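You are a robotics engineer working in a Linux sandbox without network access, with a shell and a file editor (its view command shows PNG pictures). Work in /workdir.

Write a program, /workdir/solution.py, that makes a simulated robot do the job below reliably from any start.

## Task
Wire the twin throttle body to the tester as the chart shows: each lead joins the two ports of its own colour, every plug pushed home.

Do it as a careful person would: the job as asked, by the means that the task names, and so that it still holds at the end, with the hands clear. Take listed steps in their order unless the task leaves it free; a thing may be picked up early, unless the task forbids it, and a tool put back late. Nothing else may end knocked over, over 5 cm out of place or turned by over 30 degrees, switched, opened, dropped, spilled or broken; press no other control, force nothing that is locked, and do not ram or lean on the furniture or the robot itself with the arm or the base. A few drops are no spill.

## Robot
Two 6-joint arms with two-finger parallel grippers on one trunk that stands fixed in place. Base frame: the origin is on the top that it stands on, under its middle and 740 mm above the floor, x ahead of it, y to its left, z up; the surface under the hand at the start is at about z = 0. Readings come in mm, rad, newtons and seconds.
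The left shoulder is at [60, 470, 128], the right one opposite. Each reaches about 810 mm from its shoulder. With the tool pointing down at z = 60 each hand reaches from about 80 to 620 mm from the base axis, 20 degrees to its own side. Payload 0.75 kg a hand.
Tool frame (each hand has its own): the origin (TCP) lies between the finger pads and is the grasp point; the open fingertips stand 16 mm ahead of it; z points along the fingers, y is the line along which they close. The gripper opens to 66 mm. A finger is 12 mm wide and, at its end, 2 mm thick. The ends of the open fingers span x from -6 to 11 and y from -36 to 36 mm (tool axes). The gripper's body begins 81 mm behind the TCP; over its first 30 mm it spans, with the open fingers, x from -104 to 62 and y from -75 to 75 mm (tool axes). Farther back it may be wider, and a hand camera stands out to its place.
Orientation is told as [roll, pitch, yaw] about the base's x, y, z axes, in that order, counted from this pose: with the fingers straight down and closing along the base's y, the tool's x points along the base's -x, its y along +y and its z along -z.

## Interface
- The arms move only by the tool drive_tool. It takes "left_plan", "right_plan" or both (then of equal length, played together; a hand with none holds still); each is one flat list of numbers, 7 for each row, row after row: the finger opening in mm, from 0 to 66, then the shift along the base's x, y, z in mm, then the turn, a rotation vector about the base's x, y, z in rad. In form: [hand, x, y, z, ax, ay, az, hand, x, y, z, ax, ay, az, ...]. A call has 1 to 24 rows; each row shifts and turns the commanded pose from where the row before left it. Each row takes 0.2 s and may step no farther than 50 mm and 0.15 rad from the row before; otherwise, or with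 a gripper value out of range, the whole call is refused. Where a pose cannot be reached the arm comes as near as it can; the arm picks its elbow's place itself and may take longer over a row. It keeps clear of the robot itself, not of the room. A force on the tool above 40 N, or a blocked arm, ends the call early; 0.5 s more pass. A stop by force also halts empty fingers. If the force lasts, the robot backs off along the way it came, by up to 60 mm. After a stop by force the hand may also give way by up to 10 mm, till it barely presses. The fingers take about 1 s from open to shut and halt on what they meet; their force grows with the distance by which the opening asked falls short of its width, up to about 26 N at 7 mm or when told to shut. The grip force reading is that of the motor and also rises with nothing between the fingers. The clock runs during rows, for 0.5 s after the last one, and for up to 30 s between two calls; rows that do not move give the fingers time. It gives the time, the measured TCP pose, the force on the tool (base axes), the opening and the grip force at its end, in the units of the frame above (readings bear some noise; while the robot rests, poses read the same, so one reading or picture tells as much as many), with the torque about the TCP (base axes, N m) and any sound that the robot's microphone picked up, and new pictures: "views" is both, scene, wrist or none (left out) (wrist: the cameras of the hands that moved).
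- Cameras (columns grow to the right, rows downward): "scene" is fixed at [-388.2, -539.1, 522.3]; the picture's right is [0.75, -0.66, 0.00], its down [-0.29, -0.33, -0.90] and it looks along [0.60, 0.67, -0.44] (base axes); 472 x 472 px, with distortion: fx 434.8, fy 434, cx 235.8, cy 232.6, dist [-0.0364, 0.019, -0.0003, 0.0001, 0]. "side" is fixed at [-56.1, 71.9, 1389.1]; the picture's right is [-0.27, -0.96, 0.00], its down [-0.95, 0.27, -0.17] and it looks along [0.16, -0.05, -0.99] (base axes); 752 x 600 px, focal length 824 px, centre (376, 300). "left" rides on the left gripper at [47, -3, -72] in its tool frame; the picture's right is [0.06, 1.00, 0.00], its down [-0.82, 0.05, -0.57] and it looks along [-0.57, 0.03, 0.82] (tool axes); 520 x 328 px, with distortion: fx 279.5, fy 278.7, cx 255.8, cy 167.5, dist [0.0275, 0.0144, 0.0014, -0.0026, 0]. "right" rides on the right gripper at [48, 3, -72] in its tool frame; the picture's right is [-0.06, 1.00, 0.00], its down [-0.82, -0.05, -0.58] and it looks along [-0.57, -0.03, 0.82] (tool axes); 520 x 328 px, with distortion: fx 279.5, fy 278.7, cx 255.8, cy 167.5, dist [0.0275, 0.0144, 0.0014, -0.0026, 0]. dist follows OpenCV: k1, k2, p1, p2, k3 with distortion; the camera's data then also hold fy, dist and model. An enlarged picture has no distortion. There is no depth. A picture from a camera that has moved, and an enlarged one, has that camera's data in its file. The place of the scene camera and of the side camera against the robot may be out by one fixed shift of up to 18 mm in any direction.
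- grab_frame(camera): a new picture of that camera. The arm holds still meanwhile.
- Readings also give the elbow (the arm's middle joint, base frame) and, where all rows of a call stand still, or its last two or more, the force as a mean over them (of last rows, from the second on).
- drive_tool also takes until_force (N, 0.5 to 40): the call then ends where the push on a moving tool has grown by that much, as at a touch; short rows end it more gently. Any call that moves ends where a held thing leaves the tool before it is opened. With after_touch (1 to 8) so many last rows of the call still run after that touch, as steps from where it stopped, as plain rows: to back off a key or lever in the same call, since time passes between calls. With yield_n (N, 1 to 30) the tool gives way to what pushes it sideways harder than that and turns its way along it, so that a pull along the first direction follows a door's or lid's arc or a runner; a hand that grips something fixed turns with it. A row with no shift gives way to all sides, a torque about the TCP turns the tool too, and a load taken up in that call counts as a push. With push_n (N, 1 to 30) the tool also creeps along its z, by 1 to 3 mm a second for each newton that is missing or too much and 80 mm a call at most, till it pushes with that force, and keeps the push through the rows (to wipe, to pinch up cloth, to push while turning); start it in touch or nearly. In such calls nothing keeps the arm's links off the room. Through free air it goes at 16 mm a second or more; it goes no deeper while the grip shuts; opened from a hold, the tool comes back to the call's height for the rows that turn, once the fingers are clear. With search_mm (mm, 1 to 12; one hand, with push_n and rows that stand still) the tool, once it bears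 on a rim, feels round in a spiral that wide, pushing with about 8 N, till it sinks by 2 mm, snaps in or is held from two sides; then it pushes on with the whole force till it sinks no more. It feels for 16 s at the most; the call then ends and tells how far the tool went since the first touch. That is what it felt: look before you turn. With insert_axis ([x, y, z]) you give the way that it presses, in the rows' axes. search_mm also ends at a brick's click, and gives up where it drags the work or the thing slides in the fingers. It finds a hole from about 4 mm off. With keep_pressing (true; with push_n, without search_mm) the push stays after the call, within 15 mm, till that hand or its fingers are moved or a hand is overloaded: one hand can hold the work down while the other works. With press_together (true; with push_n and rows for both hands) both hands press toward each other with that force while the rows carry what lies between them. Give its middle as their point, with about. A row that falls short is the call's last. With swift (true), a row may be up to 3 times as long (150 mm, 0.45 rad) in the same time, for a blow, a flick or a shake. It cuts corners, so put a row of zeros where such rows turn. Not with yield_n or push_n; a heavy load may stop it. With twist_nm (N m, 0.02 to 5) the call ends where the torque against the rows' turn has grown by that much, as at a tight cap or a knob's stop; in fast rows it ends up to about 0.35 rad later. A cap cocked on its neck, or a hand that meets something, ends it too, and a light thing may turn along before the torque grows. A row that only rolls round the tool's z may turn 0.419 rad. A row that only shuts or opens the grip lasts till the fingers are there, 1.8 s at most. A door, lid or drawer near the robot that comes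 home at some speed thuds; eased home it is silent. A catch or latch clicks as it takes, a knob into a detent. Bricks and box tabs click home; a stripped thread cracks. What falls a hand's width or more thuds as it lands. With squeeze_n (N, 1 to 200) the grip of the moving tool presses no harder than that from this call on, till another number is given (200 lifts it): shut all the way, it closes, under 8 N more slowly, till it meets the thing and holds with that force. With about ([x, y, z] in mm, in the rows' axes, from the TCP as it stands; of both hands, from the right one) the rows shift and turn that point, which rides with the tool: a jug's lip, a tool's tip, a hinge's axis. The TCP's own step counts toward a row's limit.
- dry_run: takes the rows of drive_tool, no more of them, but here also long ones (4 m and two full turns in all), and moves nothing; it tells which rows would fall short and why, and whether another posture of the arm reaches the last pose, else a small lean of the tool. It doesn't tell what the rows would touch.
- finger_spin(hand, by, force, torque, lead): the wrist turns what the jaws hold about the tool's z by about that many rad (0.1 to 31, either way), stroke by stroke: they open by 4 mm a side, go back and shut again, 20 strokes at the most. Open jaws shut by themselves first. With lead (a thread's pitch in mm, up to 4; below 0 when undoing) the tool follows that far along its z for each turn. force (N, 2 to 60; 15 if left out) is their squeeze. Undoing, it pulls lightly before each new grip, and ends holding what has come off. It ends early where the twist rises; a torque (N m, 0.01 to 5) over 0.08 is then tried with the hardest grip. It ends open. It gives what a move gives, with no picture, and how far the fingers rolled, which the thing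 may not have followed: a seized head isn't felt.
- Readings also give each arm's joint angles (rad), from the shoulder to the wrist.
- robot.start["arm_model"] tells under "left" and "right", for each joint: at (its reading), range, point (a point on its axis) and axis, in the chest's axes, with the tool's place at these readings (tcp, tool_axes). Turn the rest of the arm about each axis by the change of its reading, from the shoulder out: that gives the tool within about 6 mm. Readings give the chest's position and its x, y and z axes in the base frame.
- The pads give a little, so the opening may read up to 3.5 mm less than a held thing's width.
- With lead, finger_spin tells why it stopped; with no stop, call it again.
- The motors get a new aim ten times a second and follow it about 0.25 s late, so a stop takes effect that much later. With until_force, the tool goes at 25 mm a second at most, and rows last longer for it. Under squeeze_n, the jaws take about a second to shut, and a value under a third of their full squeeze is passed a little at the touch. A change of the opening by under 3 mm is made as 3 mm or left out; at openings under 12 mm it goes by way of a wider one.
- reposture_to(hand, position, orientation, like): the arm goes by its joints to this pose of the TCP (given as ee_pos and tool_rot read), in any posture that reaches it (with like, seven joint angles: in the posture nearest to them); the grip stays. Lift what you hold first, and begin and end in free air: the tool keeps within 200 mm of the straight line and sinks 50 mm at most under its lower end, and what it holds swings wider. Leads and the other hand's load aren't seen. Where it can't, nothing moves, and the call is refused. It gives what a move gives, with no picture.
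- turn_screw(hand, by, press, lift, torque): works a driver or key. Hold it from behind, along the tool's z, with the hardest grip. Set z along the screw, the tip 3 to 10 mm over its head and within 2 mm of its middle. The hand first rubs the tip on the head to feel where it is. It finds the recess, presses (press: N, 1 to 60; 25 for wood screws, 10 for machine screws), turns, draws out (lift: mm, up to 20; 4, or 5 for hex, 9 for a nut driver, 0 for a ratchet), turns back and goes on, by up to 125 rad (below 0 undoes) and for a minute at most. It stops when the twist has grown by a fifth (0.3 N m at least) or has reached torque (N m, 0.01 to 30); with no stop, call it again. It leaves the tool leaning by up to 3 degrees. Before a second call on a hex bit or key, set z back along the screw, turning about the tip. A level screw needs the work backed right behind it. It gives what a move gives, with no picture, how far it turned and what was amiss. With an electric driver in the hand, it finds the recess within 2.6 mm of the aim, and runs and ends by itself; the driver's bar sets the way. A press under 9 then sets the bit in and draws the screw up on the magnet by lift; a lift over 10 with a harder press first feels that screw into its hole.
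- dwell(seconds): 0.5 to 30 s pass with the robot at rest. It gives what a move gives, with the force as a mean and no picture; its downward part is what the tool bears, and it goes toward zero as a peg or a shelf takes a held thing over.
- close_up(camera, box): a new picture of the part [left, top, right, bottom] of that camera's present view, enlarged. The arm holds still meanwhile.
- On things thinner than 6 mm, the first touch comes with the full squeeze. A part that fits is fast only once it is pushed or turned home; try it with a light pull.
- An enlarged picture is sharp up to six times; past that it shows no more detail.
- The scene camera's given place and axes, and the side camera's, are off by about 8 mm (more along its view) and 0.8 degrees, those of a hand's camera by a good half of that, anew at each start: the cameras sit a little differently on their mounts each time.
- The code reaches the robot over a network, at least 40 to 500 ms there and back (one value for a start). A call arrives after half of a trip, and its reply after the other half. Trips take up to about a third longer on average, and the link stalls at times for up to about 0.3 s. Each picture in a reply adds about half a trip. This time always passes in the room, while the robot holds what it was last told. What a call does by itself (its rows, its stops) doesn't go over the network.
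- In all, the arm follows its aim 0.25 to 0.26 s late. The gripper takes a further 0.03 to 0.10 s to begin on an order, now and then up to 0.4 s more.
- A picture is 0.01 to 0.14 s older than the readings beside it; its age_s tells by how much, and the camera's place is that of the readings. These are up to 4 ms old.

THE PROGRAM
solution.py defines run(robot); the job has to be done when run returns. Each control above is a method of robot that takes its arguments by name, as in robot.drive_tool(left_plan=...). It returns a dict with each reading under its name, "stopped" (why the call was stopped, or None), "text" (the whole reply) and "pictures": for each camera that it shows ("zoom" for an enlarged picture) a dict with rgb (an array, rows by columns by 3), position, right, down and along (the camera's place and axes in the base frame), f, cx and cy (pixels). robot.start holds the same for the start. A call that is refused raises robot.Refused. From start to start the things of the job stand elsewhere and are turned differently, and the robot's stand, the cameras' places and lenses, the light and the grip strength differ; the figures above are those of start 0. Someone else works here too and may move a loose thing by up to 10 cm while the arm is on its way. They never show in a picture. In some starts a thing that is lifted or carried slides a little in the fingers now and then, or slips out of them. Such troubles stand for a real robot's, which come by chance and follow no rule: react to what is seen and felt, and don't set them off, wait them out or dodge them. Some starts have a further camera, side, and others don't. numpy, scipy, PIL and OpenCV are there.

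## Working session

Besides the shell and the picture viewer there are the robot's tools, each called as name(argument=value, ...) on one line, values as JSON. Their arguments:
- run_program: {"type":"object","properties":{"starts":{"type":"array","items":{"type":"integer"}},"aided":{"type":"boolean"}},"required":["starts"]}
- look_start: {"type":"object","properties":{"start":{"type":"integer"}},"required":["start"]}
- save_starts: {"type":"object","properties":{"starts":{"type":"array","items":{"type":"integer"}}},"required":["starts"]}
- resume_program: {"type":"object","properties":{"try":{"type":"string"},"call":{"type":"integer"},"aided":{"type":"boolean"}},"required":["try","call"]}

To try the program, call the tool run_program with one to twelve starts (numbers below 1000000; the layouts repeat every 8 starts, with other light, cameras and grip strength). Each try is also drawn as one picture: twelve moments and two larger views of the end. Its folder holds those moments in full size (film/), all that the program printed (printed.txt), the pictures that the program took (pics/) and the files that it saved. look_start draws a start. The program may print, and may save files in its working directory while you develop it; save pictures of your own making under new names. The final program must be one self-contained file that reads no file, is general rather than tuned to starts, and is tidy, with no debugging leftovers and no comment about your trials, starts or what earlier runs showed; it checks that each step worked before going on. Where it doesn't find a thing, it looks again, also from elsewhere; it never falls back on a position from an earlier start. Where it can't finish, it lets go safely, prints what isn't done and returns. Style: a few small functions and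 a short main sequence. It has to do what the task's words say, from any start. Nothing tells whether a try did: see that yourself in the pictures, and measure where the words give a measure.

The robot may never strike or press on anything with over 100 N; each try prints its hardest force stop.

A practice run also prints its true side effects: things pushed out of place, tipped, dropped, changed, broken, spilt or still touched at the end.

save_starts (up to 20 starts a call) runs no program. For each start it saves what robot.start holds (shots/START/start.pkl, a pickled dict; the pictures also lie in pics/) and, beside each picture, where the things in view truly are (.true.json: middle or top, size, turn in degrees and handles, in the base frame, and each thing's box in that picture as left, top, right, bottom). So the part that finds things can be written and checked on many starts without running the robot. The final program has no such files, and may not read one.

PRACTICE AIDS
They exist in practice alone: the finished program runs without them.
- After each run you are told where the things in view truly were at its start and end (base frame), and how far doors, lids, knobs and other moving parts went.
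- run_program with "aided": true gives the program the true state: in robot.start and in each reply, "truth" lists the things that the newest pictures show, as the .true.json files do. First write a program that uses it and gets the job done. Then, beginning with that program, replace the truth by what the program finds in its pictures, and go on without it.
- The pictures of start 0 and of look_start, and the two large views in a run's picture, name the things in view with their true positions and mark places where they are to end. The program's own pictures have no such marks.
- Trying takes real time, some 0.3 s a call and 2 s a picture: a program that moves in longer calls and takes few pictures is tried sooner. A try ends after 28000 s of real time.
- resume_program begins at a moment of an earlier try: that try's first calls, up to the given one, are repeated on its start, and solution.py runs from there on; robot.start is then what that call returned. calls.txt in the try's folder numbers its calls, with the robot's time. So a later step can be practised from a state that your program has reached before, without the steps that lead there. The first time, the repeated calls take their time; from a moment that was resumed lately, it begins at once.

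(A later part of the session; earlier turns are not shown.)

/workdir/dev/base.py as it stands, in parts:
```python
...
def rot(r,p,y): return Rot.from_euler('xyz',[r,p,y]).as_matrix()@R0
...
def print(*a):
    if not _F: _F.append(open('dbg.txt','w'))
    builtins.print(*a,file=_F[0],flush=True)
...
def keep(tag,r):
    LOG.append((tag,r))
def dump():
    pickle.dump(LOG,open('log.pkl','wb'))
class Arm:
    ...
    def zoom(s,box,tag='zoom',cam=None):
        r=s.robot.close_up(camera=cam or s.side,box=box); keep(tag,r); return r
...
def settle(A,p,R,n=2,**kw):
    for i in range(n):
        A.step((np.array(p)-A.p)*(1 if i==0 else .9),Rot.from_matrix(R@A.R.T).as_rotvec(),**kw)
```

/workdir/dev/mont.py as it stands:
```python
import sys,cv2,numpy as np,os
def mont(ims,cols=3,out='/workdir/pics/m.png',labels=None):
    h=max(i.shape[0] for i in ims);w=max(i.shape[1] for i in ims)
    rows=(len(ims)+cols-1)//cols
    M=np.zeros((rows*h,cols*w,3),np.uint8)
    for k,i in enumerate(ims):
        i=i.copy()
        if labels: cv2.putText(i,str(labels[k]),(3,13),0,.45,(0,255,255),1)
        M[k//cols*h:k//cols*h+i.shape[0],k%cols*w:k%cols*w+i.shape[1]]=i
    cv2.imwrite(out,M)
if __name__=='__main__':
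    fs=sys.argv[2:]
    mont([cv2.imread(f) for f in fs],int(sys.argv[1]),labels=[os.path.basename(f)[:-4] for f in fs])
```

View /workdir/pics/m.png

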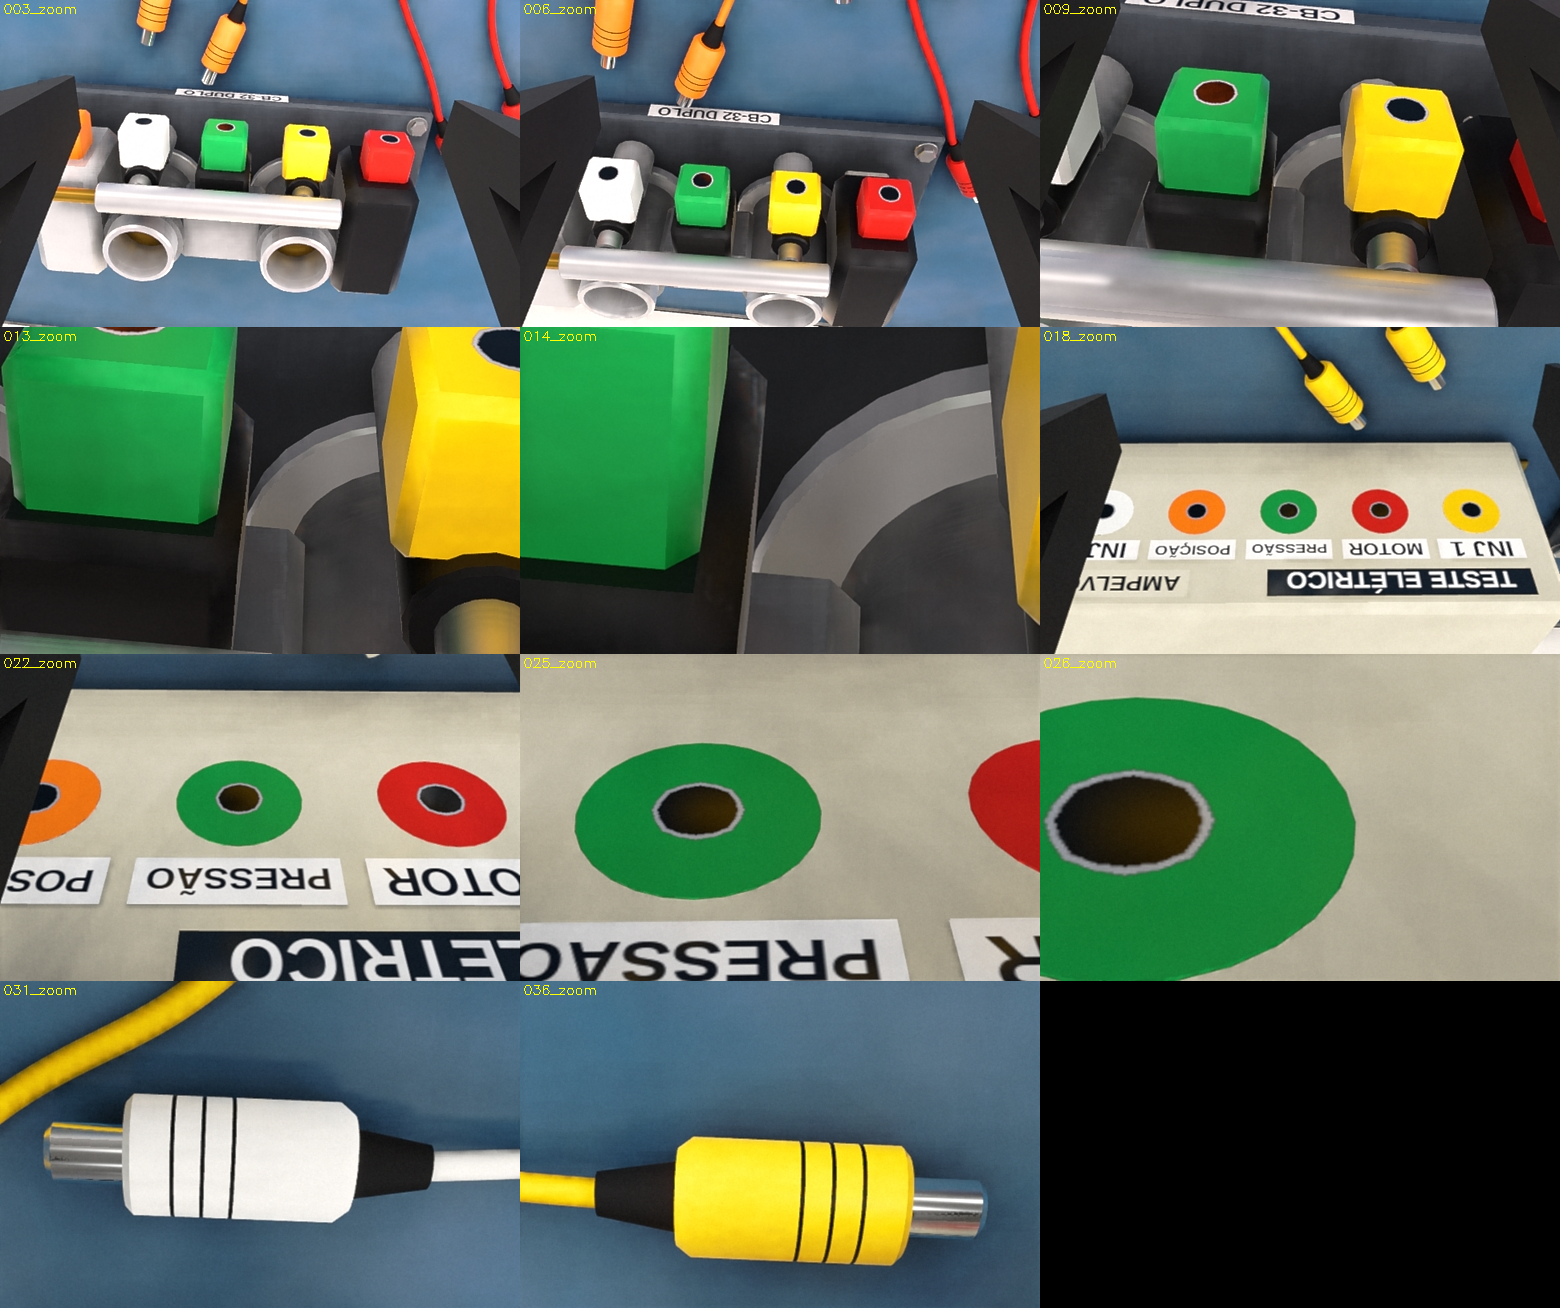

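```bash
cd /workdir; cat dev/base.py > solution.py; cat >> solution.py <<'EOF'
def run(robot):
    L,R=Arm(robot,'left'),Arm(robot,'right'); keep('start',robot.start)
    F=[0,0,520,328]
    for x,y,z,p in [(150,300,300,0.),(150,120,300,0.),(170,120,190,-.3),(170,260,190,-.3),(170,200,110,0)]:
        for A,s in((L,1),(R,-1)):
            settle(A,[x,s*y,z],rot(0,p,0),1,speed=45)
        for A,s in((L,1),(R,-1)):
            A.zoom(F,A.side)
            if y==300 or z==110: A.zoom([120,30,400,206],A.side+'fin')
            if p: A.zoom([130,70,390,234],A.side+'row')
    dump()
EOF
```

```text
(no output)
```

run_program(starts=[0,1,2,3,4,5,6,7], aided=true)

```text
start 0: the program ran to its end; ended at 28 s after 28 calls; force stops 0; side effects: none; picture: runs/006_start0/film.png
truly, at the start (base frame, mm): test lead middle [181.0, 232.0, 4.0]; test plug middle [289.0, 306.0, 8.0], turned -55.0 degrees; test plug middle [314.0, 270.0, 8.0], turned -56.0 degrees; test lead middle [128.0, -215.0, 3.0]; test plug middle [224.0, -117.0, 8.0], turned -54.0 degrees; test plug middle [250.0, -152.0, 8.0], turned -54.0 degrees; test lead middle [50.0, 184.0, 4.0]; test plug middle [181.0, 224.0, 8.0], turned -82.0 degrees; test plug middle [187.0, 181.0, 8.0], turned -84.0 degrees; test lead middle [-26.0, -149.0, 2.0]; test plug middle [109.0, -129.0, 8.0], turned -91.0 degrees; test plug middle [108.0, -173.0, 8.0], turned -91.0 degrees; test lead middle [117.0, 148.0, 3.0]; test plug middle [254.0, 119.0, 8.0], turned -112.0 degrees; test plug middle [231.0, 80.0, 8.0], turned -105.0 degrees; wiring chart middle [612.0, 103.0, 133.0], turned -93.0 degrees
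truly, at the end (base frame, mm): test lead middle [181.0, 232.0, 4.0]; test plug middle [289.0, 306.0, 8.0], turned -55.0 degrees; test plug middle [314.0, 270.0, 8.0], turned -56.0 degrees; test lead middle [128.0, -215.0, 3.0]; test plug middle [224.0, -117.0, 8.0], turned -54.0 degrees; test plug middle [250.0, -152.0, 8.0], turned -54.0 degrees; test lead middle [50.0, 184.0, 4.0]; test plug middle [181.0, 224.0, 8.0], turned -82.0 degrees; test plug middle [187.0, 181.0, 8.0], turned -84.0 degrees; test lead middle [-26.0, -149.0, 2.0]; test plug middle [109.0, -129.0, 8.0], turned -91.0 degrees; test plug middle [108.0, -173.0, 8.0], turned -91.0 degrees; test lead middle [117.0, 148.0, 3.0]; test plug middle [254.0, 119.0, 8.0], turned -112.0 degrees; test plug middle [231.0, 80.0, 8.0], turned -105.0 degrees

start 1: the program ran to its end; ended at 23 s after 28 calls; force stops 0; side effects: none; picture: runs/006_start1/film.png
truly, at the start (base frame, mm): test lead middle [123.0, 184.0, 3.0]; test plug middle [258.0, 161.0, 8.0], turned -109.0 degrees; test plug middle [244.0, 120.0, 8.0], turned -109.0 degrees; test lead middle [23.0, -236.0, 4.0]; test plug middle [161.0, -203.0, 8.0], turned -82.0 degrees; test plug middle [153.0, -232.0, 8.0], turned -84.0 degrees; test lead middle [89.0, -108.0, 4.0]; test plug middle [193.0, -18.0, 8.0], turned -59.0 degrees; test plug middle [217.0, -58.0, 8.0], turned -55.0 degrees; test lead middle [133.0, -240.0, 11.0]; test plug middle [258.0, -266.0, 8.0], turned 83.0 degrees; test plug middle [256.0, -306.0, 8.0], turned 61.0 degrees; test lead middle [55.0, -144.0, 3.0]; test plug middle [192.0, -113.0, 8.0], turned -85.0 degrees; test plug middle [189.0, -167.0, 8.0], turned -93.0 degrees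; wiring chart middle [556.0, -96.0, 133.0], turned -85.0 degrees
truly, at the end (base frame, mm): test lead middle [123.0, 184.0, 3.0]; test plug middle [258.0, 161.0, 8.0], turned -109.0 degrees; test plug middle [244.0, 120.0, 8.0], turned -109.0 degrees; test lead middle [23.0, -236.0, 4.0]; test plug middle [161.0, -203.0, 8.0], turned -82.0 degrees; test plug middle [153.0, -232.0, 8.0], turned -84.0 degrees; test lead middle [89.0, -108.0, 4.0]; test plug middle [193.0, -18.0, 8.0], turned -59.0 degrees; test plug middle [217.0, -58.0, 8.0], turned -55.0 degrees; test lead middle [133.0, -240.0, 11.0]; test plug middle [258.0, -266.0, 8.0], turned 83.0 degrees; test plug middle [256.0, -306.0, 8.0], turned 61.0 degrees; test lead middle [55.0, -144.0, 3.0]; test plug middle [192.0, -113.0, 8.0], turned -85.0 degrees; test plug middle [189.0, -167.0, 8.0], turned -93.0 degrees; wiring chart middle [556.0, -96.0, 133.0], turned -85.0 degrees

start 2: the program ran to its end; ended at 16 s after 28 calls; force stops 0; side effects: none; picture: runs/006_start2/film.png
truly, at the start (base frame, mm): test lead middle [119.0, 260.0, 3.0]; test plug middle [252.0, 295.0, 8.0], turned -84.0 degrees; test plug middle [256.0, 252.0, 8.0], turned -84.0 degrees; test lead middle [119.0, -101.0, 3.0]; test plug middle [215.0, -4.0, 8.0], turned -54.0 degrees; test plug middle [241.0, -40.0, 8.0], turned -54.0 degrees; test lead middle [73.0, 146.0, 4.0]; test plug middle [203.0, 193.0, 8.0], turned -79.0 degrees; test plug middle [209.0, 154.0, 8.0], turned -80.0 degrees; test lead middle [37.0, -177.0, 4.0]; test plug middle [165.0, -128.0, 8.0], turned -77.0 degrees; test plug middle [175.0, -171.0, 8.0], turned -79.0 degrees; test lead middle [57.0, 92.0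, 4.0]; test plug middle [190.0, 93.0, 8.0], turned -101.0 degrees; test plug middle [189.0, 48.0, 8.0], turned -101.0 degrees; wiring chart middle [577.0, 221.0, 133.0], turned -93.0 degrees
truly, at the end (base frame, mm): test lead middle [119.0, 260.0, 3.0]; test plug middle [252.0, 295.0, 8.0], turned -84.0 degrees; test plug middle [256.0, 252.0, 8.0], turned -84.0 degrees; test lead middle [119.0, -101.0, 3.0]; test plug middle [215.0, -4.0, 8.0], turned -54.0 degrees; test plug middle [241.0, -40.0, 8.0], turned -54.0 degrees; test lead middle [73.0, 146.0, 4.0]; test plug middle [203.0, 193.0, 8.0], turned -79.0 degrees; test plug middle [209.0, 154.0, 8.0], turned -80.0 degrees; test lead middle [37.0, -177.0, 4.0]; test plug middle [165.0, -128.0, 8.0], turned -77.0 degrees; test plug middle [175.0, -171.0, 8.0], turned -79.0 degrees; test lead middle [57.0, 92.0, 4.0]; test plug middle [190.0, 93.0, 8.0], turned -101.0 degrees; test plug middle [189.0, 48.0, 8.0], turned -101.0 degrees; wiring chart middle [577.0, 221.0, 133.0], turned -93.0 degrees

start 3: the program ran to its end; ended at 32 s after 28 calls; force stops 0; side effects: none; picture: runs/006_start3/film.png
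truly, at the start (base frame, mm): test lead middle [90.0, 288.0, 3.0]; test plug middle [218.0, 240.0, 8.0], turned -120.0 degrees; test plug middle [197.0, 202.0, 8.0], turned -120.0 degrees; test lead middle [19.0, -118.0, 3.0]; test plug middle [154.0, -90.0, 8.0], turned -88.0 degrees; test plug middle [155.0, -134.0, 8.0], turned -88.0 degrees; test lead middle [98.0, 124.0, 3.0]; test plug middle [235.0, 129.0, 8.0], turned -97.0 degrees; test plug middle [229.0, 85.0, 8.0], turned -97.0 degrees; test lead middle [-16.0, -229.0, 2.0]; test plug middle [110.0, -175.0, 8.0], turned -77.0 degrees; test plug middle [120.0, -218.0, 8.0], turned -77.0 degrees; test lead middle [121.0, -100.0, 4.0]; test plug middle [257.0, -78.0, 8.0], turned -90.0 degrees; test plug middle [257.0, -122.0, 8.0], turned -90.0 degrees; wiring chart middle [579.0, 27.0, 133.0], turned -104.0 degrees
truly, at the end (base frame, mm): test lead middle [90.0, 288.0, 3.0]; test plug middle [218.0, 240.0, 8.0], turned -120.0 degrees; test plug middle [197.0, 202.0, 8.0], turned -120.0 degrees; test lead middle [19.0, -118.0, 3.0]; test plug middle [154.0, -90.0, 8.0], turned -88.0 degrees; test plug middle [155.0, -134.0, 8.0], turned -88.0 degrees; test lead middle [98.0, 124.0, 3.0]; test plug middle [235.0, 129.0, 8.0], turned -97.0 degrees; test plug middle [229.0, 85.0, 8.0], turned -97.0 degrees; test lead middle [-16.0, -229.0, 2.0]; test plug middle [110.0, -175.0, 8.0], turned -77.0 degrees; test plug middle [120.0, -218.0, 8.0], turned -77.0 degrees; test lead middle [121.0, -100.0, 4.0]; test plug middle [257.0, -78.0, 8.0], turned -90.0 degrees; test plug middle [257.0, -122.0, 8.0], turned -90.0 degrees; wiring chart middle [579.0, 27.0, 133.0], turned -104.0 degrees

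start 4: the program ran to its end; ended at 17 s after 28 calls; force stops 0; side effects: none; picture: runs/006_start4/film.png
truly, at the start (base frame, mm): test lead middle [75.0, 213.0, 5.0]; test plug middle [195.0, 292.0, 8.0], turned -64.0 degrees; test plug middle [200.0, 248.0, 8.0], turned -65.0 degrees; test lead middle [-3.0, 111.0, 3.0]; test plug middle [139.0, 105.0, 8.0], turned -98.0 degrees; test plug middle [119.0, 75.0, 8.0], turned -91.0 degrees; test lead middle [119.0, 162.0, 7.0]; test plug middle [253.0, 201.0, 8.0], turned -82.0 degrees; test plug middle [253.0, 160.0, 8.0], turned -86.0 degrees; test lead middle [81.0, -156.0, 3.0]; test plug middle [218.0, -151.0, 8.0], turned -97.0 degrees; test plug middle [213.0, -195.0, 8.0], turned -97.0 degrees; test lead middle [112.0, 123.0, 4.0]; test plug middle [241.0, 71.0, 8.0], turned -121.0 degrees; test plug middle [215.0, 36.0, 8.0], turned -120.0 degrees; wiring chart middle [538.0, 141.0, 133.0], turned -78.0 degrees
truly, at the end (base frame, mm): test lead middle [75.0, 213.0, 5.0]; test plug middle [195.0, 292.0, 8.0], turned -64.0 degrees; test plug middle [200.0, 248.0, 8.0], turned -65.0 degrees; test lead middle [-3.0, 111.0, 3.0]; test plug middle [139.0, 105.0, 8.0], turned -98.0 degrees; test plug middle [119.0, 75.0, 8.0], turned -91.0 degrees; test lead middle [119.0, 162.0, 7.0]; test plug middle [253.0, 201.0, 8.0], turned -82.0 degrees; test plug middle [253.0, 160.0, 8.0], turned -86.0 degrees; test lead middle [81.0, -156.0, 3.0]; test plug middle [218.0, -151.0, 8.0], turned -97.0 degrees; test plug middle [213.0, -195.0, 8.0], turned -97.0 degrees; test lead middle [112.0, 123.0, 4.0]; test plug middle [241.0, 71.0, 8.0], turned -121.0 degrees; test plug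 middle [215.0, 36.0, 8.0], turned -120.0 degrees; wiring chart middle [538.0, 141.0, 133.0], turned -78.0 degrees

start 5: the program ran to its end; ended at 24 s after 28 calls; force stops 0; side effects: none; picture: runs/006_start5/film.png
truly, at the start (base frame, mm): test lead middle [210.0, 268.0, 3.0]; test plug middle [339.0, 314.0, 8.0], turned -80.0 degrees; test plug middle [347.0, 271.0, 8.0], turned -80.0 degrees; test lead middle [42.0, -171.0, 3.0]; test plug middle [146.0, -83.0, 8.0], turned -59.0 degrees; test plug middle [169.0, -121.0, 8.0], turned -59.0 degrees; test lead middle [122.0, 84.0, 4.0]; test plug middle [258.0, 101.0, 8.0], turned -91.0 degrees; test plug middle [257.0, 62.0, 8.0], turned -95.0 degrees; test lead middle [31.0, -270.0, 3.0]; test plug middle [138.0, -184.0, 8.0], turned -60.0 degrees; test plug middle [160.0, -222.0, 8.0], turned -60.0 degrees; test lead middle [121.0, 64.0, 6.0]; test plug middle [249.0, 3.0, 8.0], turned -117.0 degrees; test plug middle [213.0, -31.0, 8.0], turned -124.0 degrees; wiring chart middle [529.0, 31.0, 133.0], turned -97.0 degrees
truly, at the end (base frame, mm): test lead middle [210.0, 268.0, 3.0]; test plug middle [339.0, 314.0, 8.0], turned -80.0 degrees; test plug middle [347.0, 271.0, 8.0], turned -80.0 degrees; test lead middle [42.0, -171.0, 3.0]; test plug middle [146.0, -83.0, 8.0], turned -59.0 degrees; test plug middle [169.0, -121.0, 8.0], turned -59.0 degrees; test lead middle [122.0, 84.0, 4.0]; test plug middle [258.0, 101.0, 8.0], turned -91.0 degrees; test plug middle [257.0, 62.0, 8.0], turned -95.0 degrees; test lead middle [31.0, -270.0, 3.0]; test plug middle [138.0, -184.0, 8.0], turned -60.0 degrees; test plug middle [160.0, -222.0, 8.0], turned -60.0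 degrees; test lead middle [121.0, 64.0, 6.0]; test plug middle [249.0, 3.0, 8.0], turned -117.0 degrees; test plug middle [213.0, -31.0, 8.0], turned -124.0 degrees; wiring chart middle [529.0, 31.0, 133.0], turned -97.0 degrees

start 6: the program ran to its end; ended at 21 s after 28 calls; force stops 0; side effects: none; picture: runs/006_start6/film.png
truly, at the start (base frame, mm): test lead middle [113.0, 132.0, 3.0]; test plug middle [248.0, 108.0, 8.0], turned -109.0 degrees; test plug middle [234.0, 67.0, 8.0], turned -109.0 degrees; test lead middle [43.0, -242.0, 3.0]; test plug middle [164.0, -210.0, 8.0], turned -66.0 degrees; test plug middle [182.0, -250.0, 8.0], turned -66.0 degrees; test lead middle [91.0, -103.0, 4.0]; test plug middle [196.0, -19.0, 8.0], turned -61.0 degrees; test plug middle [219.0, -49.0, 8.0], turned -65.0 degrees; test lead middle [-33.0, -284.0, 1.0]; test plug middle [104.0, -276.0, 8.0], turned -96.0 degrees; test plug middle [99.0, -320.0, 8.0], turned -96.0 degrees; test lead middle [119.0, -152.0, 3.0]; test plug middle [253.0, -139.0, 8.0], turned -93.0 degrees; test plug middle [255.0, -183.0, 8.0], turned -95.0 degrees
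truly, at the end (base frame, mm): test lead middle [113.0, 132.0, 3.0]; test plug middle [248.0, 108.0, 8.0], turned -109.0 degrees; test plug middle [234.0, 67.0, 8.0], turned -109.0 degrees; test lead middle [43.0, -242.0, 3.0]; test plug middle [164.0, -210.0, 8.0], turned -66.0 degrees; test plug middle [182.0, -250.0, 8.0], turned -66.0 degrees; test lead middle [91.0, -103.0, 4.0]; test plug middle [196.0, -19.0, 8.0], turned -61.0 degrees; test plug middle [219.0, -49.0, 8.0], turned -65.0 degrees; test lead middle [-33.0, -284.0, 1.0]; test plug middle [104.0, -276.0, 8.0], turned -96.0 degrees; test plug middle [99.0, -320.0, 8.0], turned -96.0 degrees; test lead middle [119.0, -152.0, 3.0]; test plug middle [253.0, -139.0, 8.0], turned -93.0 degrees; test plug middle [255.0, -183.0, 8.0], turned -95.0 degrees

start 7: the program ran to its end; ended at 16 s after 28 calls; force stops 0; side effects: none; picture: runs/006_start7/film.png
truly, at the start (base frame, mm): test lead middle [114.0, 162.0, 3.0]; test plug middle [250.0, 148.0, 8.0], turned -105.0 degrees; test plug middle [239.0, 106.0, 8.0], turned -105.0 degrees; test lead middle [5.0, -176.0, 4.0]; test plug middle [137.0, -130.0, 8.0], turned -80.0 degrees; test plug middle [140.0, -185.0, 9.0], turned -85.0 degrees; test lead middle [56.0, -74.0, 3.0]; test plug middle [169.0, 4.0, 8.0], turned -64.0 degrees; test plug middle [188.0, -36.0, 8.0], turned -64.0 degrees; test lead middle [89.0, -251.0, 4.0]; test plug middle [220.0, -304.0, 8.0], turned -115.0 degrees; test plug middle [191.0, -334.0, 8.0], turned -115.0 degrees; test lead middle [110.0, -189.0, 3.0]; test plug middle [236.0, -138.0, 8.0], turned -75.0 degrees; test plug middle [247.0, -181.0, 8.0], turned -77.0 degrees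; wiring chart middle [515.0, -132.0, 133.0], turned -82.0 degrees
truly, at the end (base frame, mm): test lead middle [114.0, 162.0, 3.0]; test plug middle [250.0, 148.0, 8.0], turned -105.0 degrees; test plug middle [239.0, 106.0, 8.0], turned -105.0 degrees; test lead middle [5.0, -176.0, 4.0]; test plug middle [137.0, -130.0, 8.0], turned -80.0 degrees; test plug middle [140.0, -185.0, 9.0], turned -85.0 degrees; test lead middle [56.0, -74.0, 3.0]; test plug middle [169.0, 4.0, 8.0], turned -64.0 degrees; test plug middle [188.0, -36.0, 8.0], turned -64.0 degrees; test lead middle [89.0, -251.0, 4.0]; test plug middle [220.0, -304.0, 8.0], turned -115.0 degrees; test plug middle [191.0, -334.0, 8.0], turned -115.0 degrees; test lead middle [110.0, -189.0, 3.0]; test plug middle [236.0, -138.0, 8.0], turned -75.0 degrees; test plug middle [247.0, -181.0, 8.0], turned -77.0 degrees; wiring chart middle [515.0, -132.0, 133.0], turned -82.0 degrees
```

```bash
cd /workdir; cat > dev/util.py <<'EOF'
import pickle,glob,sys,cv2,numpy as np
sys.path.insert(0,'/workdir/dev')
from mont import mont
np.set_printoptions(suppress=True,linewidth=200,precision=2)
def load(run):
    """list of (tag, picture, last readings, truth)"""
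    L=pickle.load(open(f'/workdir/runs/{run}/log.pkl','rb')); out=[];last=None
    for tag,r in L:
        if 'left_ee_pos' in r: last=r
        if 'zoom' in r.get('pictures',{}): out.append((tag,r['pictures']['zoom'],last,r.get('truth')))
    return out
def bgr(p): return np.ascontiguousarray(p['rgb'][...,::-1])
EOF
cd dev; python3 -c "
from util import *
ims=[]
for s in range(8):
    D=load(f'006_start{s}')
    F=[d for d in D if d[0] in('left','right')]
    ims+=[cv2.resize(bgr(F[i][1]),None,fx=.85,fy=.85,interpolation=cv2.INTER_AREA) for i in ((2,3,7) if s%2 else (0,3,4))]
mont(ims,3)
"
```

```text
(no output)
```

View /workdir/pics/m.png

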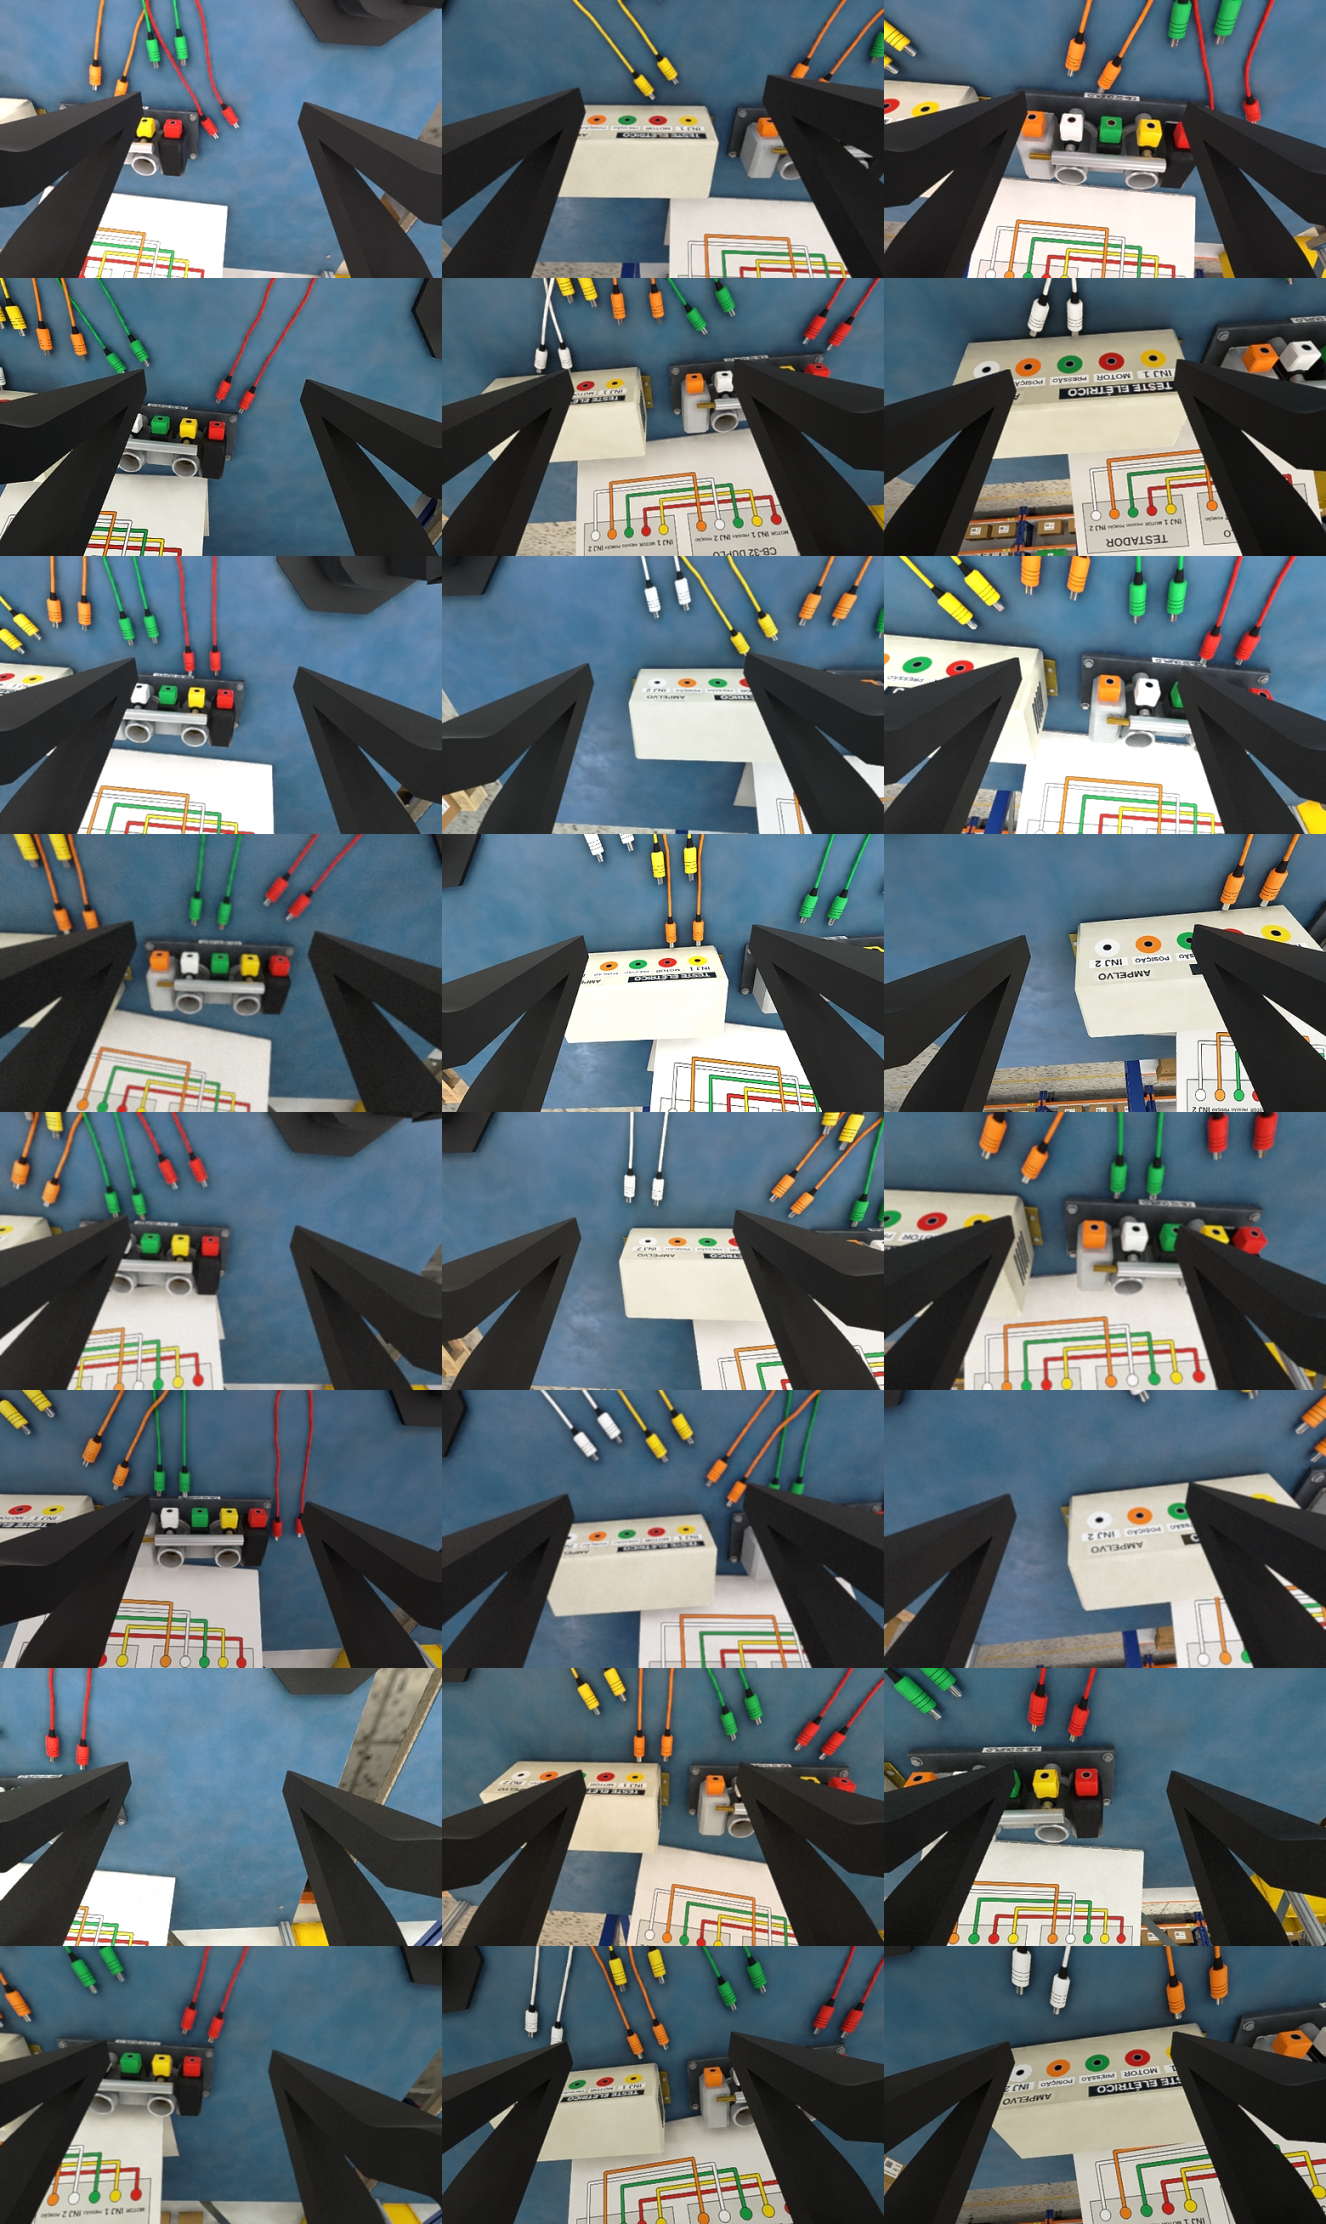

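```bash
cd /workdir/dev; cat > vis.py <<'EOF'
import cv2
import numpy as np
from scipy.spatial.transform import Rotation

COLOURS = ("red", "orange", "yellow", "green", "white")
FINGERS_DOWN = np.diag([-1.0, 1.0, -1.0])
def turn(v): return Rotation.from_rotvec(v).as_matrix()
def unit(v): return v / np.linalg.norm(v, axis=-1, keepdims=True)
def euler(*a): return Rotation.from_euler("xyz", a).as_matrix()

class View:
    def __init__(self, picture, shift=0.0):
        self.rgb = picture["rgb"].astype(np.float32)
        self.eye = picture["position"] + shift
        self.axes = np.array([picture[k] for k in ("right", "down", "along")])
        self.f, self.centre = picture["f"], np.array([picture["cx"], picture["cy"]])
    def project(self, points):
        local = (points - self.eye) @ self.axes.T
        return self.centre + self.f * local[..., :2] / np.maximum(local[..., 2:], 1.0)
    def ray(self, px):
        px = (np.asarray(px, float) - self.centre) / self.f
        return unit(px @ self.axes[:2] + self.axes[2])
    def at_height(self, px, z):
        ray = self.ray(px)
        return self.eye + ray * (z - self.eye[2]) / ray[..., 2:]

def sample(image, px):
    flat = px.reshape(-1, px.shape[-2], 2).astype(np.float32)
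    parts = [cv2.remap(image, flat[i:i + 30000], None, cv2.INTER_LINEAR, borderMode=cv2.BORDER_REPLICATE) for i in range(0, len(flat), 30000)]
    return np.concatenate(parts).reshape(px.shape[:-1] + image.shape[2:])

def colour_masks(rgb):
    rgb = cv2.GaussianBlur(rgb, (0, 0), 0.6)
    hue, sat, val = cv2.split(cv2.cvtColor(rgb / 255, cv2.COLOR_RGB2HSV))
    table = (hue > 185) & (hue < 240) & (sat > 0.3) & (val > 0.2)
    level = np.median(val[table]) if table.mean() > 0.03 else 0.55
    vivid = (sat > 0.45) & (val > 0.55 * level)
    split = np.where(val > 0.97, 46, 38)
    masks = dict(table=table, dark=(val < 0.6 * level) & (sat * val < 0.22 * level),
                 red=vivid & ((hue > 335) | (hue < 12)), orange=vivid & (hue >= 12) & (hue < split),
                 yellow=vivid & (hue >= split) & (hue < 75), green=vivid & (hue > 100) & (hue < 172),
                 white=(sat < 0.27) & (val > min(1.15 * level, 0.85)))
    return {k: m.astype(np.float32) for k, m in masks.items()}, level
EOF
cat > t1.py <<'EOF'
from util import *
from vis import *
ims=[];O=[]
for s in range(8):
    D=load(f'006_start{s}')
    for side in('left','right'):
        F=[d for d in D if d[0]==side]
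        V=[View(d[1]) for d in F]
        br=np.sort([v.rgb.max(2)/255/colour_masks(v.rgb)[1] for v in V],0)[-2]
        br=cv2.resize(np.minimum(br,1),None,fx=4,fy=4,interpolation=cv2.INTER_CUBIC)
        n,lab,st,_=cv2.connectedComponentsWithStats((br<.66).astype(np.uint8))
        big=sorted(1+np.argsort(st[1:,4])[-2:],key=lambda k:st[k,0]);tips=[]
        for k,sg in zip(big,(1,-1)):
            y,x=np.nonzero(lab==k); i=np.argsort(sg*x-y)[-12:]; tips.append([(x[i].mean()-1.5)/4+sg*.8,(y[i].mean()-1.5)/4-.8])
        r=F[0][2];R=euler(*r[side+'_tool_rot'])@FINGERS_DOWN; eye=(V[0].eye-r[side+'_ee_pos'])@R
        rays=V[0].ray(tips)@R; P=np.array([[5,-33,16],[5,33,16.]])
        A=[np.eye(3)-np.outer(a,a) for a in rays]
        e=np.linalg.solve(sum(A),sum(a@p for a,p in zip(A,P)))
        print(s,side,np.round(tips,1).ravel(),eye,e-eye,np.linalg.norm(A[0]@(e-P[0])).round(2)); O.append(e-eye)
        m,_=colour_masks(V[1].rgb); im=np.full(V[1].rgb.shape,128,np.uint8)
        for k,c in dict(table=(160,80,0),dark=(0,0,0),red=(0,0,255),orange=(0,128,255),yellow=(0,255,255),green=(0,200,0),white=(255,255,255)).items(): im[m[k]>0]=c
        ims.append(im[:200,40:480])
print(np.mean(O,0),np.std(O,0))
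mont(ims,4)
EOF
python3 t1.py
```

```text
0 left [165.8 107.  356.3 119.5] [ 48.45  -2.05 -72.52] [-3.21 -3.21 -1.64] 0.29
0 right [161.5 102.5 381.9  87.5] [ 47.29   1.45 -70.57] [-11.5   -4.3    5.18] 0.32
1 left [169.3 106.6 358.9 118.5] [ 48.73  -2.95 -72.58] [-3.37 -3.13 -2.12] 0.23
1 right [148.3 107.3 343.6  95.2] [ 46.93   2.78 -71.34] [-5.81  2.93 -2.84] 0.1
2 left [158.6 118.9 350.2 129.6] [ 46.89  -3.88 -72.54] [1.49 0.83 0.98] 0.06
2 right [172.8 125.6 357.7 112.7] [ 47.34   3.58 -71.22] [ 1.36 -4.34 -4.65] 0.39
3 left [156.8 102.  369.4 113.8] [ 47.9   -3.81 -72.37] [-8.24 -1.53  6.56] 0.0
3 right [166.  118.2 364.2 106. ] [ 48.05   2.34 -70.92] [-4.18 -3.06 -0.22] 0.21
4 left [149.2 122.  346.7 133.2] [ 47.37  -2.04 -72.59] [0.76 1.11 4.18] 0.06
4 right [157.4 123.7 345.  114.7] [ 47.41   3.   -71.07] [ 0.35  1.29 -3.47] 0.17
5 left [175.5 120.3 359.9 130.5] [ 48.39  -3.35 -72.71] [ 1.58 -4.58 -1.96] 0.08
5 right [148.1 121.8 357.6 108.7] [ 47.13   2.2  -70.8 ] [-5.1   1.13  4.96] 0.26
6 left [150.7 109.7 337.  120.1] [ 46.49  -2.58 -72.75] [ 0.65  3.39 -3.37] 0.06
6 right [163.8 119.7 348.6 109.4] [ 48.56   2.82 -71.01] [-1.37 -0.31 -5.85] 0.11
7 left [124.9 106.4 319.8 121.8] [ 46.84  -3.69 -72.62] [-1.33 11.8   0.22] 0.75
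7 right [146.9 111.4 338.9 100.3] [ 47.28   4.2  -70.91] [-4.35  2.76 -3.97] 0.01
[-2.64  0.05 -0.5 ] [3.69 4.05 3.73]
```

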